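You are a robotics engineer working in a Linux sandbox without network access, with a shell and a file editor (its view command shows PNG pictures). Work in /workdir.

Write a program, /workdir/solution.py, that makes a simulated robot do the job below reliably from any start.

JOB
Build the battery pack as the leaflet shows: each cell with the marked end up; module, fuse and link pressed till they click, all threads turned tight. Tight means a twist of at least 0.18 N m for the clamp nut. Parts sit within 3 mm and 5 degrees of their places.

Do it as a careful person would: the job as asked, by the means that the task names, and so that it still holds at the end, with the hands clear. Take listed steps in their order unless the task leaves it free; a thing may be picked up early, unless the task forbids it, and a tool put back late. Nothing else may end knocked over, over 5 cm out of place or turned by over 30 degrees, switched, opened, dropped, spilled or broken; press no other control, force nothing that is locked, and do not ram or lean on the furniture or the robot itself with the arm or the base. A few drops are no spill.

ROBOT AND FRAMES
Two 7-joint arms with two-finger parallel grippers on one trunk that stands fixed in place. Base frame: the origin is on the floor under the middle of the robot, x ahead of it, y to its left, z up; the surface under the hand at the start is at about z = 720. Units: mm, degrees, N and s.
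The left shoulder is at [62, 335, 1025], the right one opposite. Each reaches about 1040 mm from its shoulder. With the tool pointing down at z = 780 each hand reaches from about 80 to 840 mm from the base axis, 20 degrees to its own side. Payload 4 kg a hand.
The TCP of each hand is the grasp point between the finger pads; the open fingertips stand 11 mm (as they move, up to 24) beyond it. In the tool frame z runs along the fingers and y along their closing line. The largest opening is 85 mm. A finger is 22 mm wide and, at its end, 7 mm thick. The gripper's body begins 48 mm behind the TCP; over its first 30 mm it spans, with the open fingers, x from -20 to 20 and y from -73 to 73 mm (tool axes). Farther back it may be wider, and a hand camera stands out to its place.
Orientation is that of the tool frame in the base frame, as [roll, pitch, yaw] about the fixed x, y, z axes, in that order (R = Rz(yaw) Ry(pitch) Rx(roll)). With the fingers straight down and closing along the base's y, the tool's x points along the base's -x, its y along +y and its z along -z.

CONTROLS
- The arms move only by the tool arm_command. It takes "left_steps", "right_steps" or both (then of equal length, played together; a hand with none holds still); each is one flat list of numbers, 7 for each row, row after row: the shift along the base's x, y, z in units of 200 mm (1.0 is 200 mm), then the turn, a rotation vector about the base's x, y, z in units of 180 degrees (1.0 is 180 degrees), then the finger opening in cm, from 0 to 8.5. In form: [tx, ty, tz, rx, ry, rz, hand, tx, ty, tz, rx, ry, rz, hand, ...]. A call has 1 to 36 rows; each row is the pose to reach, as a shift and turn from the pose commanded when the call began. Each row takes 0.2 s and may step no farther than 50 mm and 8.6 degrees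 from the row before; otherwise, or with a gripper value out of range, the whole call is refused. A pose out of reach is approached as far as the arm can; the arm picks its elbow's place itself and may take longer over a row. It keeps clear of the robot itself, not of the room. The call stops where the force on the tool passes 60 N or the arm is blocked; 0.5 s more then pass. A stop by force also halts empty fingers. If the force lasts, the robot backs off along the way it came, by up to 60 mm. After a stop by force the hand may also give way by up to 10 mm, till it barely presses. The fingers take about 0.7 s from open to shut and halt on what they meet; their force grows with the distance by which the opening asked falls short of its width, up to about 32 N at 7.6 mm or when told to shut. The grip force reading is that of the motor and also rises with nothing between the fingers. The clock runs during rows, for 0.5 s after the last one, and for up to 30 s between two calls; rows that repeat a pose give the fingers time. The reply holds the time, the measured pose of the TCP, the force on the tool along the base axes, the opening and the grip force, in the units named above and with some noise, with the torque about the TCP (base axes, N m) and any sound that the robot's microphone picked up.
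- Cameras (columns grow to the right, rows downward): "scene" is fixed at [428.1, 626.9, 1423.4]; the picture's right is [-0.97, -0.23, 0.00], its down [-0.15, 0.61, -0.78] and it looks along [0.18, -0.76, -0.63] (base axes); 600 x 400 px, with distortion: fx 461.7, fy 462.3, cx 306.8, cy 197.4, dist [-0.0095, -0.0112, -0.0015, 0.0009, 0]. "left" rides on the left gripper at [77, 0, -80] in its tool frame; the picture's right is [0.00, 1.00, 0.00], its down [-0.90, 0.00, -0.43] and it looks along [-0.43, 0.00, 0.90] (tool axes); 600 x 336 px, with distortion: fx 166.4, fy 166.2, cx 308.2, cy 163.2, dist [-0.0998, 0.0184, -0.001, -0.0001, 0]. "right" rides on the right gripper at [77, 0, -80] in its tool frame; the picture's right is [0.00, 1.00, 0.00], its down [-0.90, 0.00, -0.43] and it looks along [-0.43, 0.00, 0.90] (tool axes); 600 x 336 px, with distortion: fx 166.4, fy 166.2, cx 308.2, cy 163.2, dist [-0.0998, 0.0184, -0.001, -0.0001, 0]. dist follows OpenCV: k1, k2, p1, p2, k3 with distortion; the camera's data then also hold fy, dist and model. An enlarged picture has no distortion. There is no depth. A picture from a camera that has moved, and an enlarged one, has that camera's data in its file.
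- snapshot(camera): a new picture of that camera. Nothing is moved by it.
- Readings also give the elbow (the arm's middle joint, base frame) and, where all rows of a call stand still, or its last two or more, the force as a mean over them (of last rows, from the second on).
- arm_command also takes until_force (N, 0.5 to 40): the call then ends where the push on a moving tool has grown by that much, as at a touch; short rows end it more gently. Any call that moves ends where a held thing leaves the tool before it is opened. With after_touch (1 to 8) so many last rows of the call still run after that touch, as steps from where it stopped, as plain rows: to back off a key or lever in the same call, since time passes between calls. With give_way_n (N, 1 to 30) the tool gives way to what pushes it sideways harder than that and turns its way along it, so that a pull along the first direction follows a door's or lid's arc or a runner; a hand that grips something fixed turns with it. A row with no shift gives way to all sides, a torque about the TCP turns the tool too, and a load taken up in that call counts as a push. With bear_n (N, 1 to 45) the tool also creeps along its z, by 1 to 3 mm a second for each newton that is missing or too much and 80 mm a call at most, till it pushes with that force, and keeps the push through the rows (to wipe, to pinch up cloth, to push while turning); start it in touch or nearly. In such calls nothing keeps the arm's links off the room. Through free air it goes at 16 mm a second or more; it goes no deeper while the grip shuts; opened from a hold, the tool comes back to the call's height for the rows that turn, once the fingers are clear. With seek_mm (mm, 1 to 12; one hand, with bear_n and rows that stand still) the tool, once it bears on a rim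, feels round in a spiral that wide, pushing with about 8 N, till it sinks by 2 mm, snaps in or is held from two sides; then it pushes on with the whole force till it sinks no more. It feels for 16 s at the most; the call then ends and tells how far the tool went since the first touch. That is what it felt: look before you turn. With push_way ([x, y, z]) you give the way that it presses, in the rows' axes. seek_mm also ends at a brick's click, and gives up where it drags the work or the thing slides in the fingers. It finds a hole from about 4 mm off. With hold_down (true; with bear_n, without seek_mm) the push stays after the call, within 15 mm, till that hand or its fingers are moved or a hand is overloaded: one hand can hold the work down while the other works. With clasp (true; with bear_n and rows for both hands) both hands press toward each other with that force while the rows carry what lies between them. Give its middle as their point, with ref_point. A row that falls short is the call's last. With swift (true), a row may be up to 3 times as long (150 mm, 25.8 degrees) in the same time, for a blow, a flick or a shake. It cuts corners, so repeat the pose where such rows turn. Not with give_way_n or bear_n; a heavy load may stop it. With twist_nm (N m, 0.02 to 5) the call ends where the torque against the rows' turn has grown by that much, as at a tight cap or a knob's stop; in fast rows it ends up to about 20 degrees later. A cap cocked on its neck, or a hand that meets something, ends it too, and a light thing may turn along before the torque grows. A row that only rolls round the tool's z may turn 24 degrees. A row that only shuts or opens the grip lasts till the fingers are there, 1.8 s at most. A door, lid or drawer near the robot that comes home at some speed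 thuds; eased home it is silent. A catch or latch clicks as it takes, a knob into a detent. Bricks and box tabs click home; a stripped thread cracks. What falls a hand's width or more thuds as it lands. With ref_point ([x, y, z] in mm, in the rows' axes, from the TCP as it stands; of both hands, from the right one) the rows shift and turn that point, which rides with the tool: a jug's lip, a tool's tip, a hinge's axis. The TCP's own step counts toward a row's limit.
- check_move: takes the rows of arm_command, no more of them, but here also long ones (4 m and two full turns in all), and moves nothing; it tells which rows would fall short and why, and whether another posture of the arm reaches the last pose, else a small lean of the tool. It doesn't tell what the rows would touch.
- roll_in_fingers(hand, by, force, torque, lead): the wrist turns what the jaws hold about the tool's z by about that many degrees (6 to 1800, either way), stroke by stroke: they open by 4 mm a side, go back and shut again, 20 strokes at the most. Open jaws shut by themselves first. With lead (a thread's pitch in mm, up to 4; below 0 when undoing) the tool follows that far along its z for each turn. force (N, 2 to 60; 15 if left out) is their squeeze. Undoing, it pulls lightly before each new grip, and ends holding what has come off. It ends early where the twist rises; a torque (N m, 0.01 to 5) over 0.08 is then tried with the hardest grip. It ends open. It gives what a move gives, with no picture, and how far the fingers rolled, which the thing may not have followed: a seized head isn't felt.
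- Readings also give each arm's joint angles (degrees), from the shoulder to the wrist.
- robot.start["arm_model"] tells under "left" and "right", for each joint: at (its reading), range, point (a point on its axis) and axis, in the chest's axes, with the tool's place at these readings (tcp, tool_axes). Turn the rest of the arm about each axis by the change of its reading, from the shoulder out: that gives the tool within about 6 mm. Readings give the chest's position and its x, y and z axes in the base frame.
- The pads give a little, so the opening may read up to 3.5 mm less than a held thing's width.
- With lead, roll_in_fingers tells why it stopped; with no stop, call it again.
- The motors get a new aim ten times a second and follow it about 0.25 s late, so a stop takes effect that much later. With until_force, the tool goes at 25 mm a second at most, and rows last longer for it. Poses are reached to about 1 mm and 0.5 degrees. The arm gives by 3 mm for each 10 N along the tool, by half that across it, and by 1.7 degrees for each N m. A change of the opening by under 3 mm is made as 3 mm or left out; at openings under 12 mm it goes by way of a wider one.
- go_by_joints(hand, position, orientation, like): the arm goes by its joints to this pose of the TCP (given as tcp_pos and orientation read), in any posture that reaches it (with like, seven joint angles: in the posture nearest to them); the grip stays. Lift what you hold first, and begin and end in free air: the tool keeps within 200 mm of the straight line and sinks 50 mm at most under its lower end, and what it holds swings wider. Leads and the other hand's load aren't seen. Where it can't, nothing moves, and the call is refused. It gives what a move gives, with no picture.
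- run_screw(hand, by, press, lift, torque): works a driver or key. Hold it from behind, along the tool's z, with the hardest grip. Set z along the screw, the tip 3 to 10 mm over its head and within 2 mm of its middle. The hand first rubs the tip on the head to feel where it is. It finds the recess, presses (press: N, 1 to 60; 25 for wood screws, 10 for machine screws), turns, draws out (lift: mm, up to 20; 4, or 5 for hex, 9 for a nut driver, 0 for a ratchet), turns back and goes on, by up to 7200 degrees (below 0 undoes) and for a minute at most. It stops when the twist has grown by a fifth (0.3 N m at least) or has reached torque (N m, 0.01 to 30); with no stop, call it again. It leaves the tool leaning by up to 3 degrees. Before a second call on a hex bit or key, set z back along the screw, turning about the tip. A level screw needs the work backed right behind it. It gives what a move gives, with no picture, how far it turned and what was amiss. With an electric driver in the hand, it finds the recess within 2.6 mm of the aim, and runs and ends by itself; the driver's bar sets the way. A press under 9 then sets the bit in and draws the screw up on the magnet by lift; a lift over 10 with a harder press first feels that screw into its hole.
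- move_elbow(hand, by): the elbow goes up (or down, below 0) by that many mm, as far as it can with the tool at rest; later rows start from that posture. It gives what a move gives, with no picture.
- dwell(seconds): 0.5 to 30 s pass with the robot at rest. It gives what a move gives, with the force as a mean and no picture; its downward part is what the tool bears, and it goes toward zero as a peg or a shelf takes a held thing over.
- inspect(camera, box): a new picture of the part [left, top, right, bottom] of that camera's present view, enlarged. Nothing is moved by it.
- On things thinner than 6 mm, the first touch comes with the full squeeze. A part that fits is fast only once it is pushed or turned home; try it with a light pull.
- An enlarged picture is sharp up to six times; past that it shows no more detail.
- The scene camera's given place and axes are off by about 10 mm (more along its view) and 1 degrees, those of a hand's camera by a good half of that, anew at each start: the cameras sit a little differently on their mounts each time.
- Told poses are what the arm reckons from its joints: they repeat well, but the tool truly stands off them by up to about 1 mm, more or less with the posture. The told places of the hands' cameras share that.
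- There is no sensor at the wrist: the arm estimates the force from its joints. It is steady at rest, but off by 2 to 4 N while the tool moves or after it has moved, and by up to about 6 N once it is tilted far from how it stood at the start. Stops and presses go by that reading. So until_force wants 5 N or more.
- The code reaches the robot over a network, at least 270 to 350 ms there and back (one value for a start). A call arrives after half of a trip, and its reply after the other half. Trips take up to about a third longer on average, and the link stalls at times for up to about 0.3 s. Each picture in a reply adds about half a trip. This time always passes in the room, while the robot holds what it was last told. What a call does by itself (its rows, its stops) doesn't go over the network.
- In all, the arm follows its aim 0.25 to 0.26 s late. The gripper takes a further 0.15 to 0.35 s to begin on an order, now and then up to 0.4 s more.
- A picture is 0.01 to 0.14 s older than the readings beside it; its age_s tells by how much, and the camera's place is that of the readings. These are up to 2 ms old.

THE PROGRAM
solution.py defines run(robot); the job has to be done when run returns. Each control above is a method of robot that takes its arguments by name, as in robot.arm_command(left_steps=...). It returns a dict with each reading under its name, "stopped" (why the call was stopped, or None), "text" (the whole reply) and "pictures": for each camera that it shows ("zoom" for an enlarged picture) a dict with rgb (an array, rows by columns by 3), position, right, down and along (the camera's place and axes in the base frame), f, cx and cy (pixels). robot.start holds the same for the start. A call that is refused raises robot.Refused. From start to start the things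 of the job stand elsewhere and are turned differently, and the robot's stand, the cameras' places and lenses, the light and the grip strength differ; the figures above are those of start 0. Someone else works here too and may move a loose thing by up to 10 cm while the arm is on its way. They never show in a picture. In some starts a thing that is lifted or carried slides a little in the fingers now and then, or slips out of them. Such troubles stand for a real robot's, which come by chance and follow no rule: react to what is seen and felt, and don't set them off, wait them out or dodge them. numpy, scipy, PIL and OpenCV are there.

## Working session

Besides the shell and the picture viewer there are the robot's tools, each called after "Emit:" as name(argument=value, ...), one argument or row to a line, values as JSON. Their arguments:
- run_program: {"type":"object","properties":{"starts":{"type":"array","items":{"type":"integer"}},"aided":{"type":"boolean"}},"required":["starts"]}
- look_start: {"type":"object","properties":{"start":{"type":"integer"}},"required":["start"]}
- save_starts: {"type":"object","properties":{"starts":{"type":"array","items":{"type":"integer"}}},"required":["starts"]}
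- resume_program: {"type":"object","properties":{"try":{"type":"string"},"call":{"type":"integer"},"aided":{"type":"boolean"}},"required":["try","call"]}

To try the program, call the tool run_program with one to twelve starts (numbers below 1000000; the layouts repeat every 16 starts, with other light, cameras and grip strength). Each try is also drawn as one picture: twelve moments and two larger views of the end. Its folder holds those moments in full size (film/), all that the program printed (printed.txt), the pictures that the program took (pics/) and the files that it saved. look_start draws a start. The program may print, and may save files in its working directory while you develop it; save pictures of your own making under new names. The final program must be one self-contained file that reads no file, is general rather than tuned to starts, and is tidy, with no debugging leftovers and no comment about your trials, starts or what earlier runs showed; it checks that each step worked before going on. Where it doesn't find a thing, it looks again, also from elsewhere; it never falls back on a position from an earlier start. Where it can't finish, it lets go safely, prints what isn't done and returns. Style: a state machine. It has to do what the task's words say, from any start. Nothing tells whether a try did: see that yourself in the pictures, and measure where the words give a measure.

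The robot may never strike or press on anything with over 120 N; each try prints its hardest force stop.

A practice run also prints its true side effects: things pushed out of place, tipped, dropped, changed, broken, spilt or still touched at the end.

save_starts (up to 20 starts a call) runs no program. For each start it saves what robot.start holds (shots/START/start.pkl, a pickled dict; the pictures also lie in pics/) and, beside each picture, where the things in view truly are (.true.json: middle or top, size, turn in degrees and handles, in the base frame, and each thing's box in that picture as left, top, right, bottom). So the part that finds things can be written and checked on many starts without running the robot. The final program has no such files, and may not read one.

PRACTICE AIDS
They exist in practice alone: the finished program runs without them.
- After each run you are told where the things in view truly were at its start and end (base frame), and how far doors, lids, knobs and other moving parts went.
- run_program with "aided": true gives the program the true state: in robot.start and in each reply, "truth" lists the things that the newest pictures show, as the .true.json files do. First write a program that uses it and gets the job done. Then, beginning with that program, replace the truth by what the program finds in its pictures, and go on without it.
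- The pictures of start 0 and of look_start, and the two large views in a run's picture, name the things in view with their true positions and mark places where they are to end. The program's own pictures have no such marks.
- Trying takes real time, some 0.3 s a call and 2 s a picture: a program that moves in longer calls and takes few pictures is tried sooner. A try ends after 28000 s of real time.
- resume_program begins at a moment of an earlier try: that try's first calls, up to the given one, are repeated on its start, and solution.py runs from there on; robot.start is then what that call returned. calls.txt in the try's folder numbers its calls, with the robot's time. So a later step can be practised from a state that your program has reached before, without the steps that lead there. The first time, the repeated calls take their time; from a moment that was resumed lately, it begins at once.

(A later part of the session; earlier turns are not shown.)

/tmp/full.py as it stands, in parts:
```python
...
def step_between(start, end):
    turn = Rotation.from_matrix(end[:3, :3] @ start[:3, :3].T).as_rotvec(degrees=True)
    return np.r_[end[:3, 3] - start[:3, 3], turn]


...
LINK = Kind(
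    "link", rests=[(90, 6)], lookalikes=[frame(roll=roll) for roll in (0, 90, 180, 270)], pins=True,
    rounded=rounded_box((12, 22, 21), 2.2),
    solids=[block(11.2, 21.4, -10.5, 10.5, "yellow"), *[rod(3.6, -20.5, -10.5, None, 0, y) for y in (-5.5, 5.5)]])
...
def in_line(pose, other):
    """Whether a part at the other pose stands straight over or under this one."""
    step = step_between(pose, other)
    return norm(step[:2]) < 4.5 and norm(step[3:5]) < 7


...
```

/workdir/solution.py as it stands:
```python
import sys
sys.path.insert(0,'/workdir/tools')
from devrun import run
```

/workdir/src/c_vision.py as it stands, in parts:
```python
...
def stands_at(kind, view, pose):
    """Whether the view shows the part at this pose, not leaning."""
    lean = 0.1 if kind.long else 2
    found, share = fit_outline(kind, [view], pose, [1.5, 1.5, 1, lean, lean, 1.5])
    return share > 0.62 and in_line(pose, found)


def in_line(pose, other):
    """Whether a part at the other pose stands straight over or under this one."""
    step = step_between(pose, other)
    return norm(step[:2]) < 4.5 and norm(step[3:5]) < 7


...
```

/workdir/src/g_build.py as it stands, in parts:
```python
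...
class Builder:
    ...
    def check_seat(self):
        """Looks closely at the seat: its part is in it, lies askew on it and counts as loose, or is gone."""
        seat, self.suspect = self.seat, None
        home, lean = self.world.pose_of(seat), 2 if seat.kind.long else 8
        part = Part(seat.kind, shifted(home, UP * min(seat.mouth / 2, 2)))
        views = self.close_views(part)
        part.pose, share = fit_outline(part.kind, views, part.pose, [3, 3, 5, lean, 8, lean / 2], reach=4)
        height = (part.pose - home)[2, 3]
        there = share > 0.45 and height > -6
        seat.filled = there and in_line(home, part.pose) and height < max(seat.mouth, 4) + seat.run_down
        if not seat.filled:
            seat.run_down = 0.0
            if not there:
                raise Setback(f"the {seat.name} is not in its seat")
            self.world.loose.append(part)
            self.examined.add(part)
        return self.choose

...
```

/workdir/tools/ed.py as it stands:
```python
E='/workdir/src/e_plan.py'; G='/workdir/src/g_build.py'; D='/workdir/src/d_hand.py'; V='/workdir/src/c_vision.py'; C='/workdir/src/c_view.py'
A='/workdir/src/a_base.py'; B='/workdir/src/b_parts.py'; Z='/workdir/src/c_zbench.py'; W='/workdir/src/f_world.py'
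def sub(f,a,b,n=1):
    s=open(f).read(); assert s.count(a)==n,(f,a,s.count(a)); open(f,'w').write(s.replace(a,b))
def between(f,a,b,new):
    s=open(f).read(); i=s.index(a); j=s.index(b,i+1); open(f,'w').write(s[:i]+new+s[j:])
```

```bash
cd /workdir; cat src/a_base.py src/c_view.py src/c_zbench.py
```

```text
"""Builds the battery pack with two arms, guided by their hand cameras.

Lengths are in mm, angles in degrees, forces in N. A pose is a 4 x 4 matrix. The cradle's frame
lies in the middle of its label: x points from the sockets to the cells, y along the row, z up.
"""
import itertools
import re
from collections import Counter
from dataclasses import dataclass, field, replace
from functools import cached_property

import cv2
import numpy as np
from numpy.linalg import inv, norm
from scipy.optimize import least_squares
from scipy.spatial import cKDTree
from scipy.spatial.transform import Rotation

TABLE = 720.0
UP = np.array([0.0, 0.0, 1.0])
NO_POINTS = np.zeros((0, 3))


class Setback(Exception):
    """A step did not work; the state machine looks round and tries again."""


# ---------------------------------------------------------------- geometry

def frame(x=0.0, y=0.0, z=0.0, roll=0.0, pitch=0.0, yaw=0.0):
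    pose = np.eye(4)
    pose[:3, :3] = Rotation.from_euler("xyz", [roll, pitch, yaw], degrees=True).as_matrix()
    pose[:3, 3] = x, y, z
    return pose


def pointing(point, yaw=0.0, lean=0.0):
    """Tool pose with the fingers down; a positive lean lowers the camera's side."""
    return frame(*point, pitch=180 - lean, yaw=yaw)


def apply(pose, points):
    return np.asarray(points, float) @ pose[:3, :3].T + pose[:3, 3]


def shifted(pose, shift):
    pose = pose.copy()
    pose[:3, 3] += shift
    return pose


def stepped(pose, step):
    """The pose shifted by step[:3] and turned about its own origin by the rotation vector step[3:]."""
    pose = shifted(pose, step[:3])
    pose[:3, :3] = cv2.Rodrigues(np.radians(np.asarray(step[3:], float)))[0] @ pose[:3, :3]
    return pose


def step_between(start, end):
    turn = Rotation.from_matrix(end[:3, :3] @ start[:3, :3].T).as_rotvec(degrees=True)
    return np.r_[end[:3, 3] - start[:3, 3], turn]


def unit(vectors):
    return vectors / np.maximum(norm(vectors, axis=-1, keepdims=True), 1e-9)


def dot(a, b):
    return np.sum(a * b, axis=-1)


def angle(a, b):
    return np.degrees(np.arccos(np.clip(dot(unit(a), unit(b)), -1, 1)))


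def angle_about(axis, a, b):
    return np.degrees(np.arctan2(dot(axis, np.cross(a, b)), dot(a, b)))


def heading(pose):
    return np.degrees(np.arctan2(pose[1, 0], pose[0, 0]))


def spaced(low, high, gap):
    return np.linspace(low, high, int(np.ceil((high - low) / gap)) + 1)


def grid(*axes):
    return np.stack(np.meshgrid(*axes, indexing="ij"), -1).reshape(-1, len(axes)).astype(float)


def sample(items, most):
    return items[np.random.default_rng(0).permutation(len(items))[:most]]


def excess(value, start, span):
    """A penalty that begins at start and is 1 a span further on."""
    return np.maximum((value - start) / span, 0) ** 2


# ---------------------------------------------------------------- the gripper's shape

def tip_length(opening):
    """How far the fingertips stand beyond the TCP."""
    return np.interp(opening, [0, 20, 40, 60, 85], [24.3, 24.3, 22.8, 19.0, 11.0])


def gripper_boxes(opening, stroke=0.0):
    """Low and high corners of boxes round the gripper as it shuts by the stroke; the pads come first."""
    tip, inner = tip_length(opening - stroke), opening / 2
    finger = [[(-11, inner - stroke / 2, tip - 38), (11, inner + 7.5, tip)],
              [(-7, inner, tip - 38), (7, inner + 12.5, tip - 6.5)],
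              [(-14.5, inner, tip - 50), (14.5, inner + 32, tip - 38)],
              [(-20, max(inner - 8, 0), -50), (20, inner + 20, tip - 44)],
              [(-8, inner, -88), (8, max(63, inner + 34), tip - 50)]]
    both = [box for (x0, y0, z0), (x1, y1, z1) in finger
            for box in ([(x0, y0, z0), (x1, y1, z1)], [(x0, -y1, z0), (x1, -y0, z1)])]
    body = [[(-20, -42, -100), (20, 42, -48)], [(-38, -38, -140), (38, 38, -100)],
            [(-46, -46, -310), (46, 46, -140)], [(-55, -25, -118), (-20, 25, -82)],
            [(20, -21, -118), (98, 21, -83)], [(35, -47, -165), (80, 47, -140)]]
    return np.array(both + body, float)


def gripper_points(opening):
    return np.vstack([grid(*[spaced(low, high, 8) for low, high in box.T]) for box in gripper_boxes(opening)])


def bounds(points):
    """The box round the points, as a list of one box."""
    return np.array([[points.min(axis=0), points.max(axis=0)]])


def box_corners(boxes):
    picks = np.array(list(itertools.product((0, 1), repeat=3)))
    return boxes[:, picks, np.arange(3)].reshape(-1, 3)


def box_distance(boxes, points):
    """The smallest distance between any box and any point; negative inside."""
    if not len(points):
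        return np.inf
    beyond = np.maximum(boxes[:, None, 0] - points, points - boxes[:, None, 1])
    return (norm(np.maximum(beyond, 0), axis=2) + np.minimum(beyond.max(axis=2), 0)).min()


def crosses(boxes, eye, points):
    """Which lines of sight from the eye to the points pass through a box."""
    rays = np.where(np.abs(points - eye) < 1e-6, 1e-6, points - eye)
    cuts = (boxes[:, None] - eye) / rays[None, :, None]
    enter, leave = cuts.min(axis=2).max(axis=2), cuts.max(axis=2).min(axis=2)
    return ((enter < leave) & (enter < 1) & (leave > 0)).any(axis=0)


# ---------------------------------------------------------------- pictures

HIDDEN = 255


def picture_pose(picture):
    pose = np.eye(4)
    axes = np.array([picture["right"], picture["down"], picture["along"]]).T
    pose[:3, :3], pose[:3, 3] = Rotation.from_matrix(axes).as_matrix(), picture["position"]
    return pose


class Camera:
    """A hand camera: where it is said to sit, the measured correction to that, and its colour cast."""

    def __init__(self, picture, tool):
        self.f, self.centre = picture["f"], np.array([picture["cx"], picture["cy"]])
        self.distortion = picture["dist"][:2]
        self.size = np.array(picture["rgb"].shape[1::-1], float)
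        self.told = inv(tool) @ picture_pose(picture)
        self.correction = np.eye(4)
        self.gain = np.ones(3)
        self.offset = np.eye(4)     # the true tool in the frame that its arm reckons
        self.rise = 0.0             # and how much higher that arm stands

    def true_tool(self, told):
        return shifted(told @ self.offset, UP * self.rise)

    @property
    def on_tool(self):
        return self.told @ self.correction

    def box_round(self, tool, points):
        local = apply(inv(tool @ self.on_tool), points)
        flat = np.clip(local[:, :2] / np.maximum(local[:, 2:], 1), -2, 2)
        radius = np.minimum(dot(flat, flat), 4)[:, None]
        pixels = self.centre + self.f * flat * (1 + self.distortion[0] * radius + self.distortion[1] * radius ** 2)
        low, high = np.clip(pixels.min(axis=0), 0, self.size), np.clip(pixels.max(axis=0), 0, self.size)
        half = np.clip((high - low) / 2 + 2, self.size / 12, self.size / 2)
        middle = np.clip((low + high) / 2, half, self.size - half)
        return np.clip(np.r_[middle - half, middle + half], 0, np.r_[self.size, self.size])


class View:
    """An undistorted picture, with the pose and the opening of the hand that took it."""

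    def __init__(self, picture, camera, opening):
        self.rgb, self.f, self.centre = picture["rgb"], picture["f"], np.array([picture["cx"], picture["cy"]])
        self.camera, self.told, self.opening = camera, picture_pose(picture), opening

    @property
    def tool(self):
        return self.camera.true_tool(self.told @ inv(self.camera.told))

    @property
    def pose(self):
        return self.tool @ self.camera.on_tool

    def project(self, points):
        pose = self.pose
        local = (points - pose[:3, 3]) @ pose[:3, :3]
        return self.centre + self.f * local[..., :2] / np.maximum(local[..., 2:], 1e-3)

    def shows(self, points, margin=0.0):
        """Which points lie in the picture, or no more than margin outside it."""
        half = np.array(self.rgb.shape[1::-1]) / 2
        depth = (points - self.pose[:3, 3]) @ self.pose[:3, 2]
        outside = (np.abs(self.project(points) - half) - half).max(axis=1)
        return (depth > 30) & (outside * depth < margin * self.f)

    @cached_property
    def colours(self):
        """The colour code of each pixel; 0 for none of the known ones, HIDDEN behind the fingers."""
        tinted = cv2.GaussianBlur(self.rgb.astype(np.float32), (0, 0), 0.7) * np.float32(self.camera.gain / 255)
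        hsv = cv2.cvtColor(tinted, cv2.COLOR_RGB2HSV)
        hsv[..., 0] = (hsv[..., 0] + 60) % 360 - 60
        codes = np.zeros(hsv.shape[:2], np.uint8)
        for name, ranges in reversed(COLOURS.items()):
            codes[cv2.inRange(hsv, *np.transpose(ranges)) > 0] = COLOUR_CODE[name]
        for box in gripper_boxes(self.opening)[:6] + [[-1.0] * 3, [1.0] * 3]:
            pixels = self.project(apply(self.tool, box_corners(box[None])))
            cv2.fillConvexPoly(codes, cv2.convexHull(pixels.round().astype(np.int32)), HIDDEN)
        return np.pad(codes[1:-1, 1:-1], 1, constant_values=HIDDEN)

    def refresh(self):
        """To be called when the camera's calibration has changed."""
        self.__dict__.pop("colours", None)

    def colour_at(self, pixels):
        height, width = self.colours.shape
        return self.colours[np.clip(pixels[..., 1] + 0.5, 0, height - 1).astype(int),
                            np.clip(pixels[..., 0] + 0.5, 0, width - 1).astype(int)]

    def rgb_at(self, pixels):
        return cv2.remap(self.rgb, pixels.astype(np.float32), None, cv2.INTER_LINEAR).astype(np.float32)


def balance_colours(camera, views):
    """Sets the camera's gains so that the mat, the commonest bluish thing on the bench, has its tint."""
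    bench = grid(spaced(500, 760, 6), spaced(-350, 300, 6), [TABLE])
    seen = np.vstack([view.rgb_at(view.project(bench)[None])[0] for view in views])
    seen = seen[seen.sum(axis=1) > 120]
    blueness = (seen[:, 2] - seen[:, 0]) / seen.sum(axis=1)
    camera.gain = MAT_TINT / np.median(seen[blueness > np.median(blueness)], axis=0)



# ---------------------------------------------------------------- the bench and what lies on it

@dataclass(eq=False)
class Part:
    kind: Kind
    pose: np.ndarray

    @property
    def points(self):
        return apply(self.pose, self.kind.points)

    @property
    def plain_to_see(self):
        """Whether the wide views place it well enough, as they do a standing cell."""
        return self.kind is CELL and rest_near(CELL, self.pose) is not None

    @property
    def top(self):
        """The middle of its highest part."""
        corners = apply(self.pose, self.kind.corners)
        highest = corners[corners[:, 2] > corners[:, 2].max() - 1]
        return (highest.min(axis=0) + highest.max(axis=0)) / 2 + UP * np.ptp(highest[:, 2]) / 2

    @property
    def back(self):
        """Points on its upper side round the middle, the nearest to that first."""
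        up, offsets = self.pose[2, :3], sorted(grid([0, -6, 6], [0, -6, 6], [100]), key=norm)
        drops = [min(solid.entry(offset @ self.pose[:3, :3], -up[None])[0] for solid in self.kind.solids)
                 for offset in offsets]
        return [self.pose[:3, 3] + offset - UP * drop for offset, drop in zip(offsets, drops) if drop < 100 + 2]


def count_colours(views, points, *groups):
    """For each group of colours, in how many views each point shows one of them."""
    colours = np.array([np.where(view.shows(points), view.colour_at(view.project(points)), HIDDEN) for view in views])
    return [np.isin(colours, [COLOUR_CODE[name] for name in group]).sum(axis=0) for group in groups]


class Bench:
    """The blue mat, the boards that stand behind it, and the wooden things on and beside it."""

    def __init__(self, views, cradle):
        xs, ys = spaced(380, 920, 4), spaced(-760, 680, 4)
        floor = grid(xs, ys, [TABLE])
        blue, other = count_colours(views, floor, ["mat"], ["pale", "green"])
        mask = cv2.morphologyEx((blue > other).reshape(len(xs), -1).astype(np.uint8), cv2.MORPH_OPEN, np.ones((3, 3)))
        _, patches, sizes, _ = cv2.connectedComponentsWithStats(mask)
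        self.mat = floor[(sizes[patches.ravel(), cv2.CC_STAT_AREA] > 250) & (mask.ravel() > 0)]
        if len(self.mat) < 1500:
            raise Setback("the mat was not seen")
        middle, sides, turn = cv2.minAreaRect(self.mat[:, :2].astype(np.float32))
        self.pose = frame(*middle, TABLE, yaw=(turn + 45) % 90 - 45)
        self.half = np.sort(sides) / 2 + 2
        boards = grid([self.half[0] + 18], spaced(-700, 700, 8), spaced(0, 280, 8))
        boards[:, 0] += np.minimum(0.3 * boards[:, 2], 32)
        self.boards, self.wood = apply(self.pose, boards), self.wooden_things(views, cradle)
        self.covered = NO_POINTS      # points under which something may lie unseen

    def area(self, gap, front, back, left, right):
        """Points all over the mat and these margins round it."""
        across, along = self.half
        points = grid(spaced(-across - front, across + back, gap), spaced(-along - right, along + left, gap), [0])
        return apply(self.pose, points)[:, :2]

    def search_area(self, kind, wide):
        """Where to look for a kind of part; the next mat to the right is as green as cells and strip."""
        back = (-25 if kind.long else 5) + 30 * wide
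        right = 0 if kind.colour == "green" else 130 + 110 * wide
        return self.area(5 if kind.long else 3, 15 + 25 * wide, back, 15 + 110 * wide, right)

    def wooden_things(self, views, cradle):
        """Fills the room that looks wooden from all sides; only beside the mat is any of it tall."""
        columns, layers = self.area(2.5, 20, 10, 20, 170), []
        columns = columns[cKDTree(cradle.points[:, :2]).query(columns)[0] > 4]
        beside = apply(inv(self.pose), np.c_[columns, np.zeros(len(columns))])[:, 1] < -self.half[1] - 10
        for height in (4, 12.5, 19, 24.5, 42, 56, 70, 85, 100):
            points = np.c_[columns, np.full(len(columns), TABLE + height)]
            wood, blue, other = count_colours(views, points, ["wood"], ["mat"],
                                              ["green", "pale", "red", "yellow", "orange"])
            solid = (wood > 1 + 4 * blue + np.where(beside, 3, 0.7) * other) & (beside | (height < 35))
            solid[solid] = cKDTree(columns[solid]).query_ball_point(columns[solid], 6, return_length=True) > 5
            columns, beside = columns[solid], beside[solid]
            layers.append(points[solid])
        return np.vstack(layers)

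    def make_room(self, parts):
        """The shaded sides of a link look wooden, and a strip hides what it lies on."""
        for part in parts:
            if part.kind is LINK:
                self.wood = self.wood[cKDTree(part.points).query(self.wood)[0] > 4.5]
            if part.kind is STRIP:
                self.covered = part.points

    def carve(self, view):
        """Drops the supposed wood through which a close view sees something blue."""
        self.wood = self.wood[count_colours([view], self.wood, ["mat", "blue"])[0] == 0]


def level_play(kind, pose, shift, turn):
    """Play along the table and about the vertical, unless such a turn would not show."""
    return [shift, shift, 0.1, 0.05, 0.05, turn if kind.period or abs(pose[2, 2]) < 0.98 else 0.05]


def rest_near(kind, pose):
    """The pose set exactly into one of the part's usual rests, or None if it does not lie nearly so."""
    for pitch, height in kind.rests:
        yaw = heading(pose @ frame(yaw=90)) - 90
        rest = frame(*pose[:2, 3], TABLE + height, pitch=pitch, yaw=yaw)
        tilt = angle(pose[:3, 2], rest[:3, 2]) if not kind.period else norm(step_between(pose, rest)[3:])
        if abs(pose[2, 3] - rest[2, 3]) < 3 and tilt < (5 if pitch % 90 else 10):
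            return rest
    return None


def resting_play(kind, pose):
    """How far a lying part may be from where the search has it; only some parts are found leaning."""
    if rest_near(kind, pose) is None:
        return [6, 6, 4, 10, 10, 10]
    return [6, 6, 3, 8, 8, 8] if any(pitch % 90 for pitch, _ in kind.rests) else level_play(kind, pose, 6, 8)


def settled(kind, pose):
    rest = None if kind.long else rest_near(kind, pose)
    return pose if rest is None else rest


def skyline(parts, area, radius=6.0):
    """How high over the table the parts reach near each place of the area."""
    points, heights = np.vstack([part.points for part in parts]), np.zeros(len(area))
    for level in range(4, 100, 4):
        distances = cKDTree(points[points[:, 2] > TABLE + level, :2]).query(area, distance_upper_bound=radius)[0]
        heights[distances < radius] = level + 4
    return heights


def find_loose(kind, views, area, rests, known, most):
    """The likeliest parts of a kind that lie in one of these rests and clear of the known ones, with scores."""
    found = []
    for _, guess in search(kind, views, area, rests, most, skyline(known, area)):
        pose, score, share = fit_part(kind, views, guess, resting_play(kind, guess), reach=12 if kind.long else 5)
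        oddness = abs(pose[2, 2] ** 2 - np.cos(np.radians(kind.rests[0][0])) ** 2)
        if score > 0.28 and share > 0.1 and pose[2, 3] > TABLE + skyline(known, pose[None, :2, 3], 3)[0] - 2:
            found.append((score + share - 0.2 * oddness, Part(kind, pose)))
    return found
```

```bash
cd /workdir; cat > /tmp/e6.py <<'EOF'
from ed import *
sub(V,"in_line(pose, found)","in_line(kind, pose, found)")
sub(V,'''def in_line(pose, other):
    """Whether a part at the other pose stands straight over or under this one."""
    step = step_between(pose, other)
    return norm(step[:2]) < 4.5 and norm(step[3:5]) < 7
''','''def in_line(kind, pose, other):
    """Whether a part at the other pose stands straight over or under this one; a link's outline hides its lean."""
    step = step_between(pose, other)
    return norm(step[:2]) < 4.5 and norm(step[3:5]) < (16 if kind is LINK else 7)
''')
sub(G,"in_line(home, part.pose)","in_line(part.kind, home, part.pose)")
EOF
PYTHONPATH=tools python3 /tmp/e6.py; cat tools/build.sh; tools/build.sh solution.py; cp -r src bak/src_ctx17b; cp solution.py bak/solution_17b.py; wc solution.py; grep -n "open(\|pickle\|truth\|import" solution.py; python3 -c "import solution; print(solution.run)"; awk 'NF==0{n++; if(n>2) print "blank run at",NR} NF{n=0}' solution.py
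```

```text
#!/bin/bash
# writes the single-file program to $1 (default /tmp/full.py) and checks it for undefined names
cd /workdir; out=${1:-/tmp/full.py}
python3 -c "
import sys; sys.path.insert(0,'tools')
from dev import source
open('$out','w').write(source())"
python3 - $out <<'P'
import sys,ast,builtins,re
src=open(sys.argv[1]).read(); t=ast.parse(src)
defined=set(dir(builtins))
for n in ast.walk(t):
    if isinstance(n,(ast.FunctionDef,ast.ClassDef)): defined.add(n.name)
    elif isinstance(n,ast.Name) and isinstance(n.ctx,ast.Store): defined.add(n.id)
    elif isinstance(n,ast.arg): defined.add(n.arg)
    elif isinstance(n,ast.alias): defined.add(n.asname or n.name)
    elif isinstance(n,ast.ExceptHandler) and n.name: defined.add(n.name)
used={n.id for n in ast.walk(t) if isinstance(n,ast.Name) and isinstance(n.ctx,ast.Load)}
attrs={n.attr for n in ast.walk(t) if isinstance(n,ast.Attribute) and isinstance(n.ctx,ast.Load)}
print('undefined',used-defined)
print('unused',[n for n in defined-set(dir(builtins))-used-attrs if n not in('_','run','__init__')])
own={n.attr for n in ast.walk(t) if isinstance(n,ast.Attribute) and isinstance(n.ctx,ast.Store)}|defined
print('self attrs unknown',{n.attr for n in ast.walk(t) if isinstance(n,ast.Attribute) and isinstance(n.value,ast.Name) and n.value.id in('self','hand','world','holder','seat','move','part','kind','view') and n.attr not in own})
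L=src.split('\n'); print(len(L),'lines; over 120:',sum(len(l)>120 for l in L))
P
undefined set()
unused []
self attrs unknown {'__dict__'}
2364 lines; over 120: 0
  2363  14595 119287 solution.py
6:import itertools
7:import re
8:from collections import Counter
9:from dataclasses import dataclass, field, replace
10:from functools import cached_property
12:import cv2
13:import numpy as np
14:from numpy.linalg import inv, norm
15:from scipy.optimize import least_squares
16:from scipy.spatial import cKDTree
17:from scipy.spatial.transform import Rotation
<function run at 0x7fa07cc33600>
blank run at 1293
```

```bash
cd /workdir && sed -n 1285,1300p solution.py | cat -A | cut -c1-100 && cat tools/build.sh && wc -l src/*.py
```

```text
$
    def look(self, points=None):$
        """An enlarged picture that takes in these points, or all that the fingers leave free."""$
        box = [100, 0, 500, 225] if points is None else self.camera.box_round(self.pose, points)$
        picture = self.call("inspect", camera=self.name, box=[float(edge) for edge in box])["picture
        return View(picture, self.camera, self.width)$
$
$
$
# ---------------------------------------------------------------- where the parts go and how they c
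$
PUSH_FITS = (MODULE, FUSE, LINK)$
$
$
@dataclass(eq=False)$
class Seat:$
#!/bin/bash
# writes the single-file program to $1 (default /tmp/full.py) and checks it for undefined names
cd /workdir; out=${1:-/tmp/full.py}
python3 -c "
import sys; sys.path.insert(0,'tools')
from dev import source
open('$out','w').write(source())"
python3 - $out <<'P'
import sys,ast,builtins,re
src=open(sys.argv[1]).read(); t=ast.parse(src)
defined=set(dir(builtins))
for n in ast.walk(t):
    if isinstance(n,(ast.FunctionDef,ast.ClassDef)): defined.add(n.name)
    elif isinstance(n,ast.Name) and isinstance(n.ctx,ast.Store): defined.add(n.id)
    elif isinstance(n,ast.arg): defined.add(n.arg)
    elif isinstance(n,ast.alias): defined.add(n.asname or n.name)
    elif isinstance(n,ast.ExceptHandler) and n.name: defined.add(n.name)
used={n.id for n in ast.walk(t) if isinstance(n,ast.Name) and isinstance(n.ctx,ast.Load)}
attrs={n.attr for n in ast.walk(t) if isinstance(n,ast.Attribute) and isinstance(n.ctx,ast.Load)}
print('undefined',used-defined)
print('unused',[n for n in defined-set(dir(builtins))-used-attrs if n not in('_','run','__init__')])
own={n.attr for n in ast.walk(t) if isinstance(n,ast.Attribute) and isinstance(n.ctx,ast.Store)}|defined
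print('self attrs unknown',{n.attr for n in ast.walk(t) if isinstance(n,ast.Attribute) and isinstance(n.value,ast.Name) and n.value.id in('self','hand','world','holder','seat','move','part','kind','view') and n.attr not in own})
L=src.split('\n'); print(len(L),'lines; over 120:',sum(len(l)>120 for l in L))
P
   152 src/a_base.py
   212 src/b_parts.py
   106 src/c_view.py
   427 src/c_vision.py
   146 src/c_zbench.py
   248 src/d_hand.py
   238 src/e_plan.py
   204 src/f_world.py
   630 src/g_build.py
  2363 total
```

```bash
cd /workdir && for f in src/*.py; do echo "$f: $(head -3 $f | cat -A | cut -c1-40 | tr '\n' '|') ... $(tail -2 $f | cat -A | cut -c1-30| tr '\n' '|')"; done; grep -n "def source" -A12 tools/dev.py
```

```text
src/a_base.py: """Builds the battery pack with two arms|$|Lengths are in mm, angles in degrees, fo| ...     return ((enter < leave) & |$|
src/b_parts.py: $|# --------------------------------------|$| ...     rounded=rounded_box((12, 2|    solids=[block(11.2, 21.4, |
src/c_view.py: $|# --------------------------------------|$| ...     camera.gain = MAT_TINT / n|$|
src/c_vision.py: $|# --------------------------------------|$| ...         raise Setback("the vie|    return frame(*x[:3], yaw=x|
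src/c_zbench.py: $|$|# --------------------------------------| ...             found.append((scor|    return found$|
src/d_hand.py: $|# --------------------------------------|$| ...         return View(picture, s|$|
src/e_plan.py: $|$|# --------------------------------------| ...             return giver, take|    return None$|
src/f_world.py: $|$|# --------------------------------------| ...                     return rep|        return None$|
src/g_build.py: $|$|# --------------------------------------| ... def run(robot):$|    Builder(robot).run()$|
5:def source(parts=None):
6-    fs=sorted(glob.glob('/workdir/src/[a-y]_*.py'))
7-    return ''.join(open(f).read() for f in fs if parts is None or os.path.basename(f)[0] in parts)
8-def load_src(g,parts=None):
9-    open('/tmp/cur_src.py','w').write(source(parts)); exec(compile(source(parts),'/tmp/cur_src.py','exec'),g)
10-SURVEYS=[f'/workdir/runs/012_start{s}' for s in (0,17,34,68,85,102,119,136,153,171)]+[f'/workdir/runs/013_start{s}' for s in (189,202,223)]
11-def survey(g,path):
12-    d=pickle.load(open(path+'/log.pkl','rb'))
13-    class R: start=d['start']
14-    hands={n:g['Hand'](R,n) for n in('left','right')}; views=[]
15-    for l in d['log']:
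16-        v=g['View'].__new__(g['View']); v.__dict__.update(l['view']); v.camera=hands[l['hand']].camera; v.kind=l['kind']; v.hand=l['hand']; views.append(v)
17-    lay=int(path.split('start')[1])%16; T={}
```

```bash
cd /workdir && python3 - <<'P'
import glob
fs=sorted(glob.glob('src/[a-y]_*.py'))
for i,f in enumerate(fs):
    s=open(f).read().strip('\n')+'\n'
    if i: s='\n\n'+s
    open(f,'w').write(s)
P
tools/build.sh solution.py && python3 -c "
import re
s=open('/workdir/solution.py').read()
print('\n\n\n\n' in s)
import importlib.util
sp=importlib.util.spec_from_file_location('s','/workdir/solution.py'); m=importlib.util.module_from_spec(sp); sp.loader.exec_module(m); print('ok')" && cp solution.py bak/solution_18.py && cp -r src bak/src_ctx18 && grep -n "truth\|open(\|pickle\|start [0-9]\|TODO\|debug" solution.py
```

```text
undefined set()
unused []
self attrs unknown {'__dict__'}
2365 lines; over 120: 0
False
ok
```

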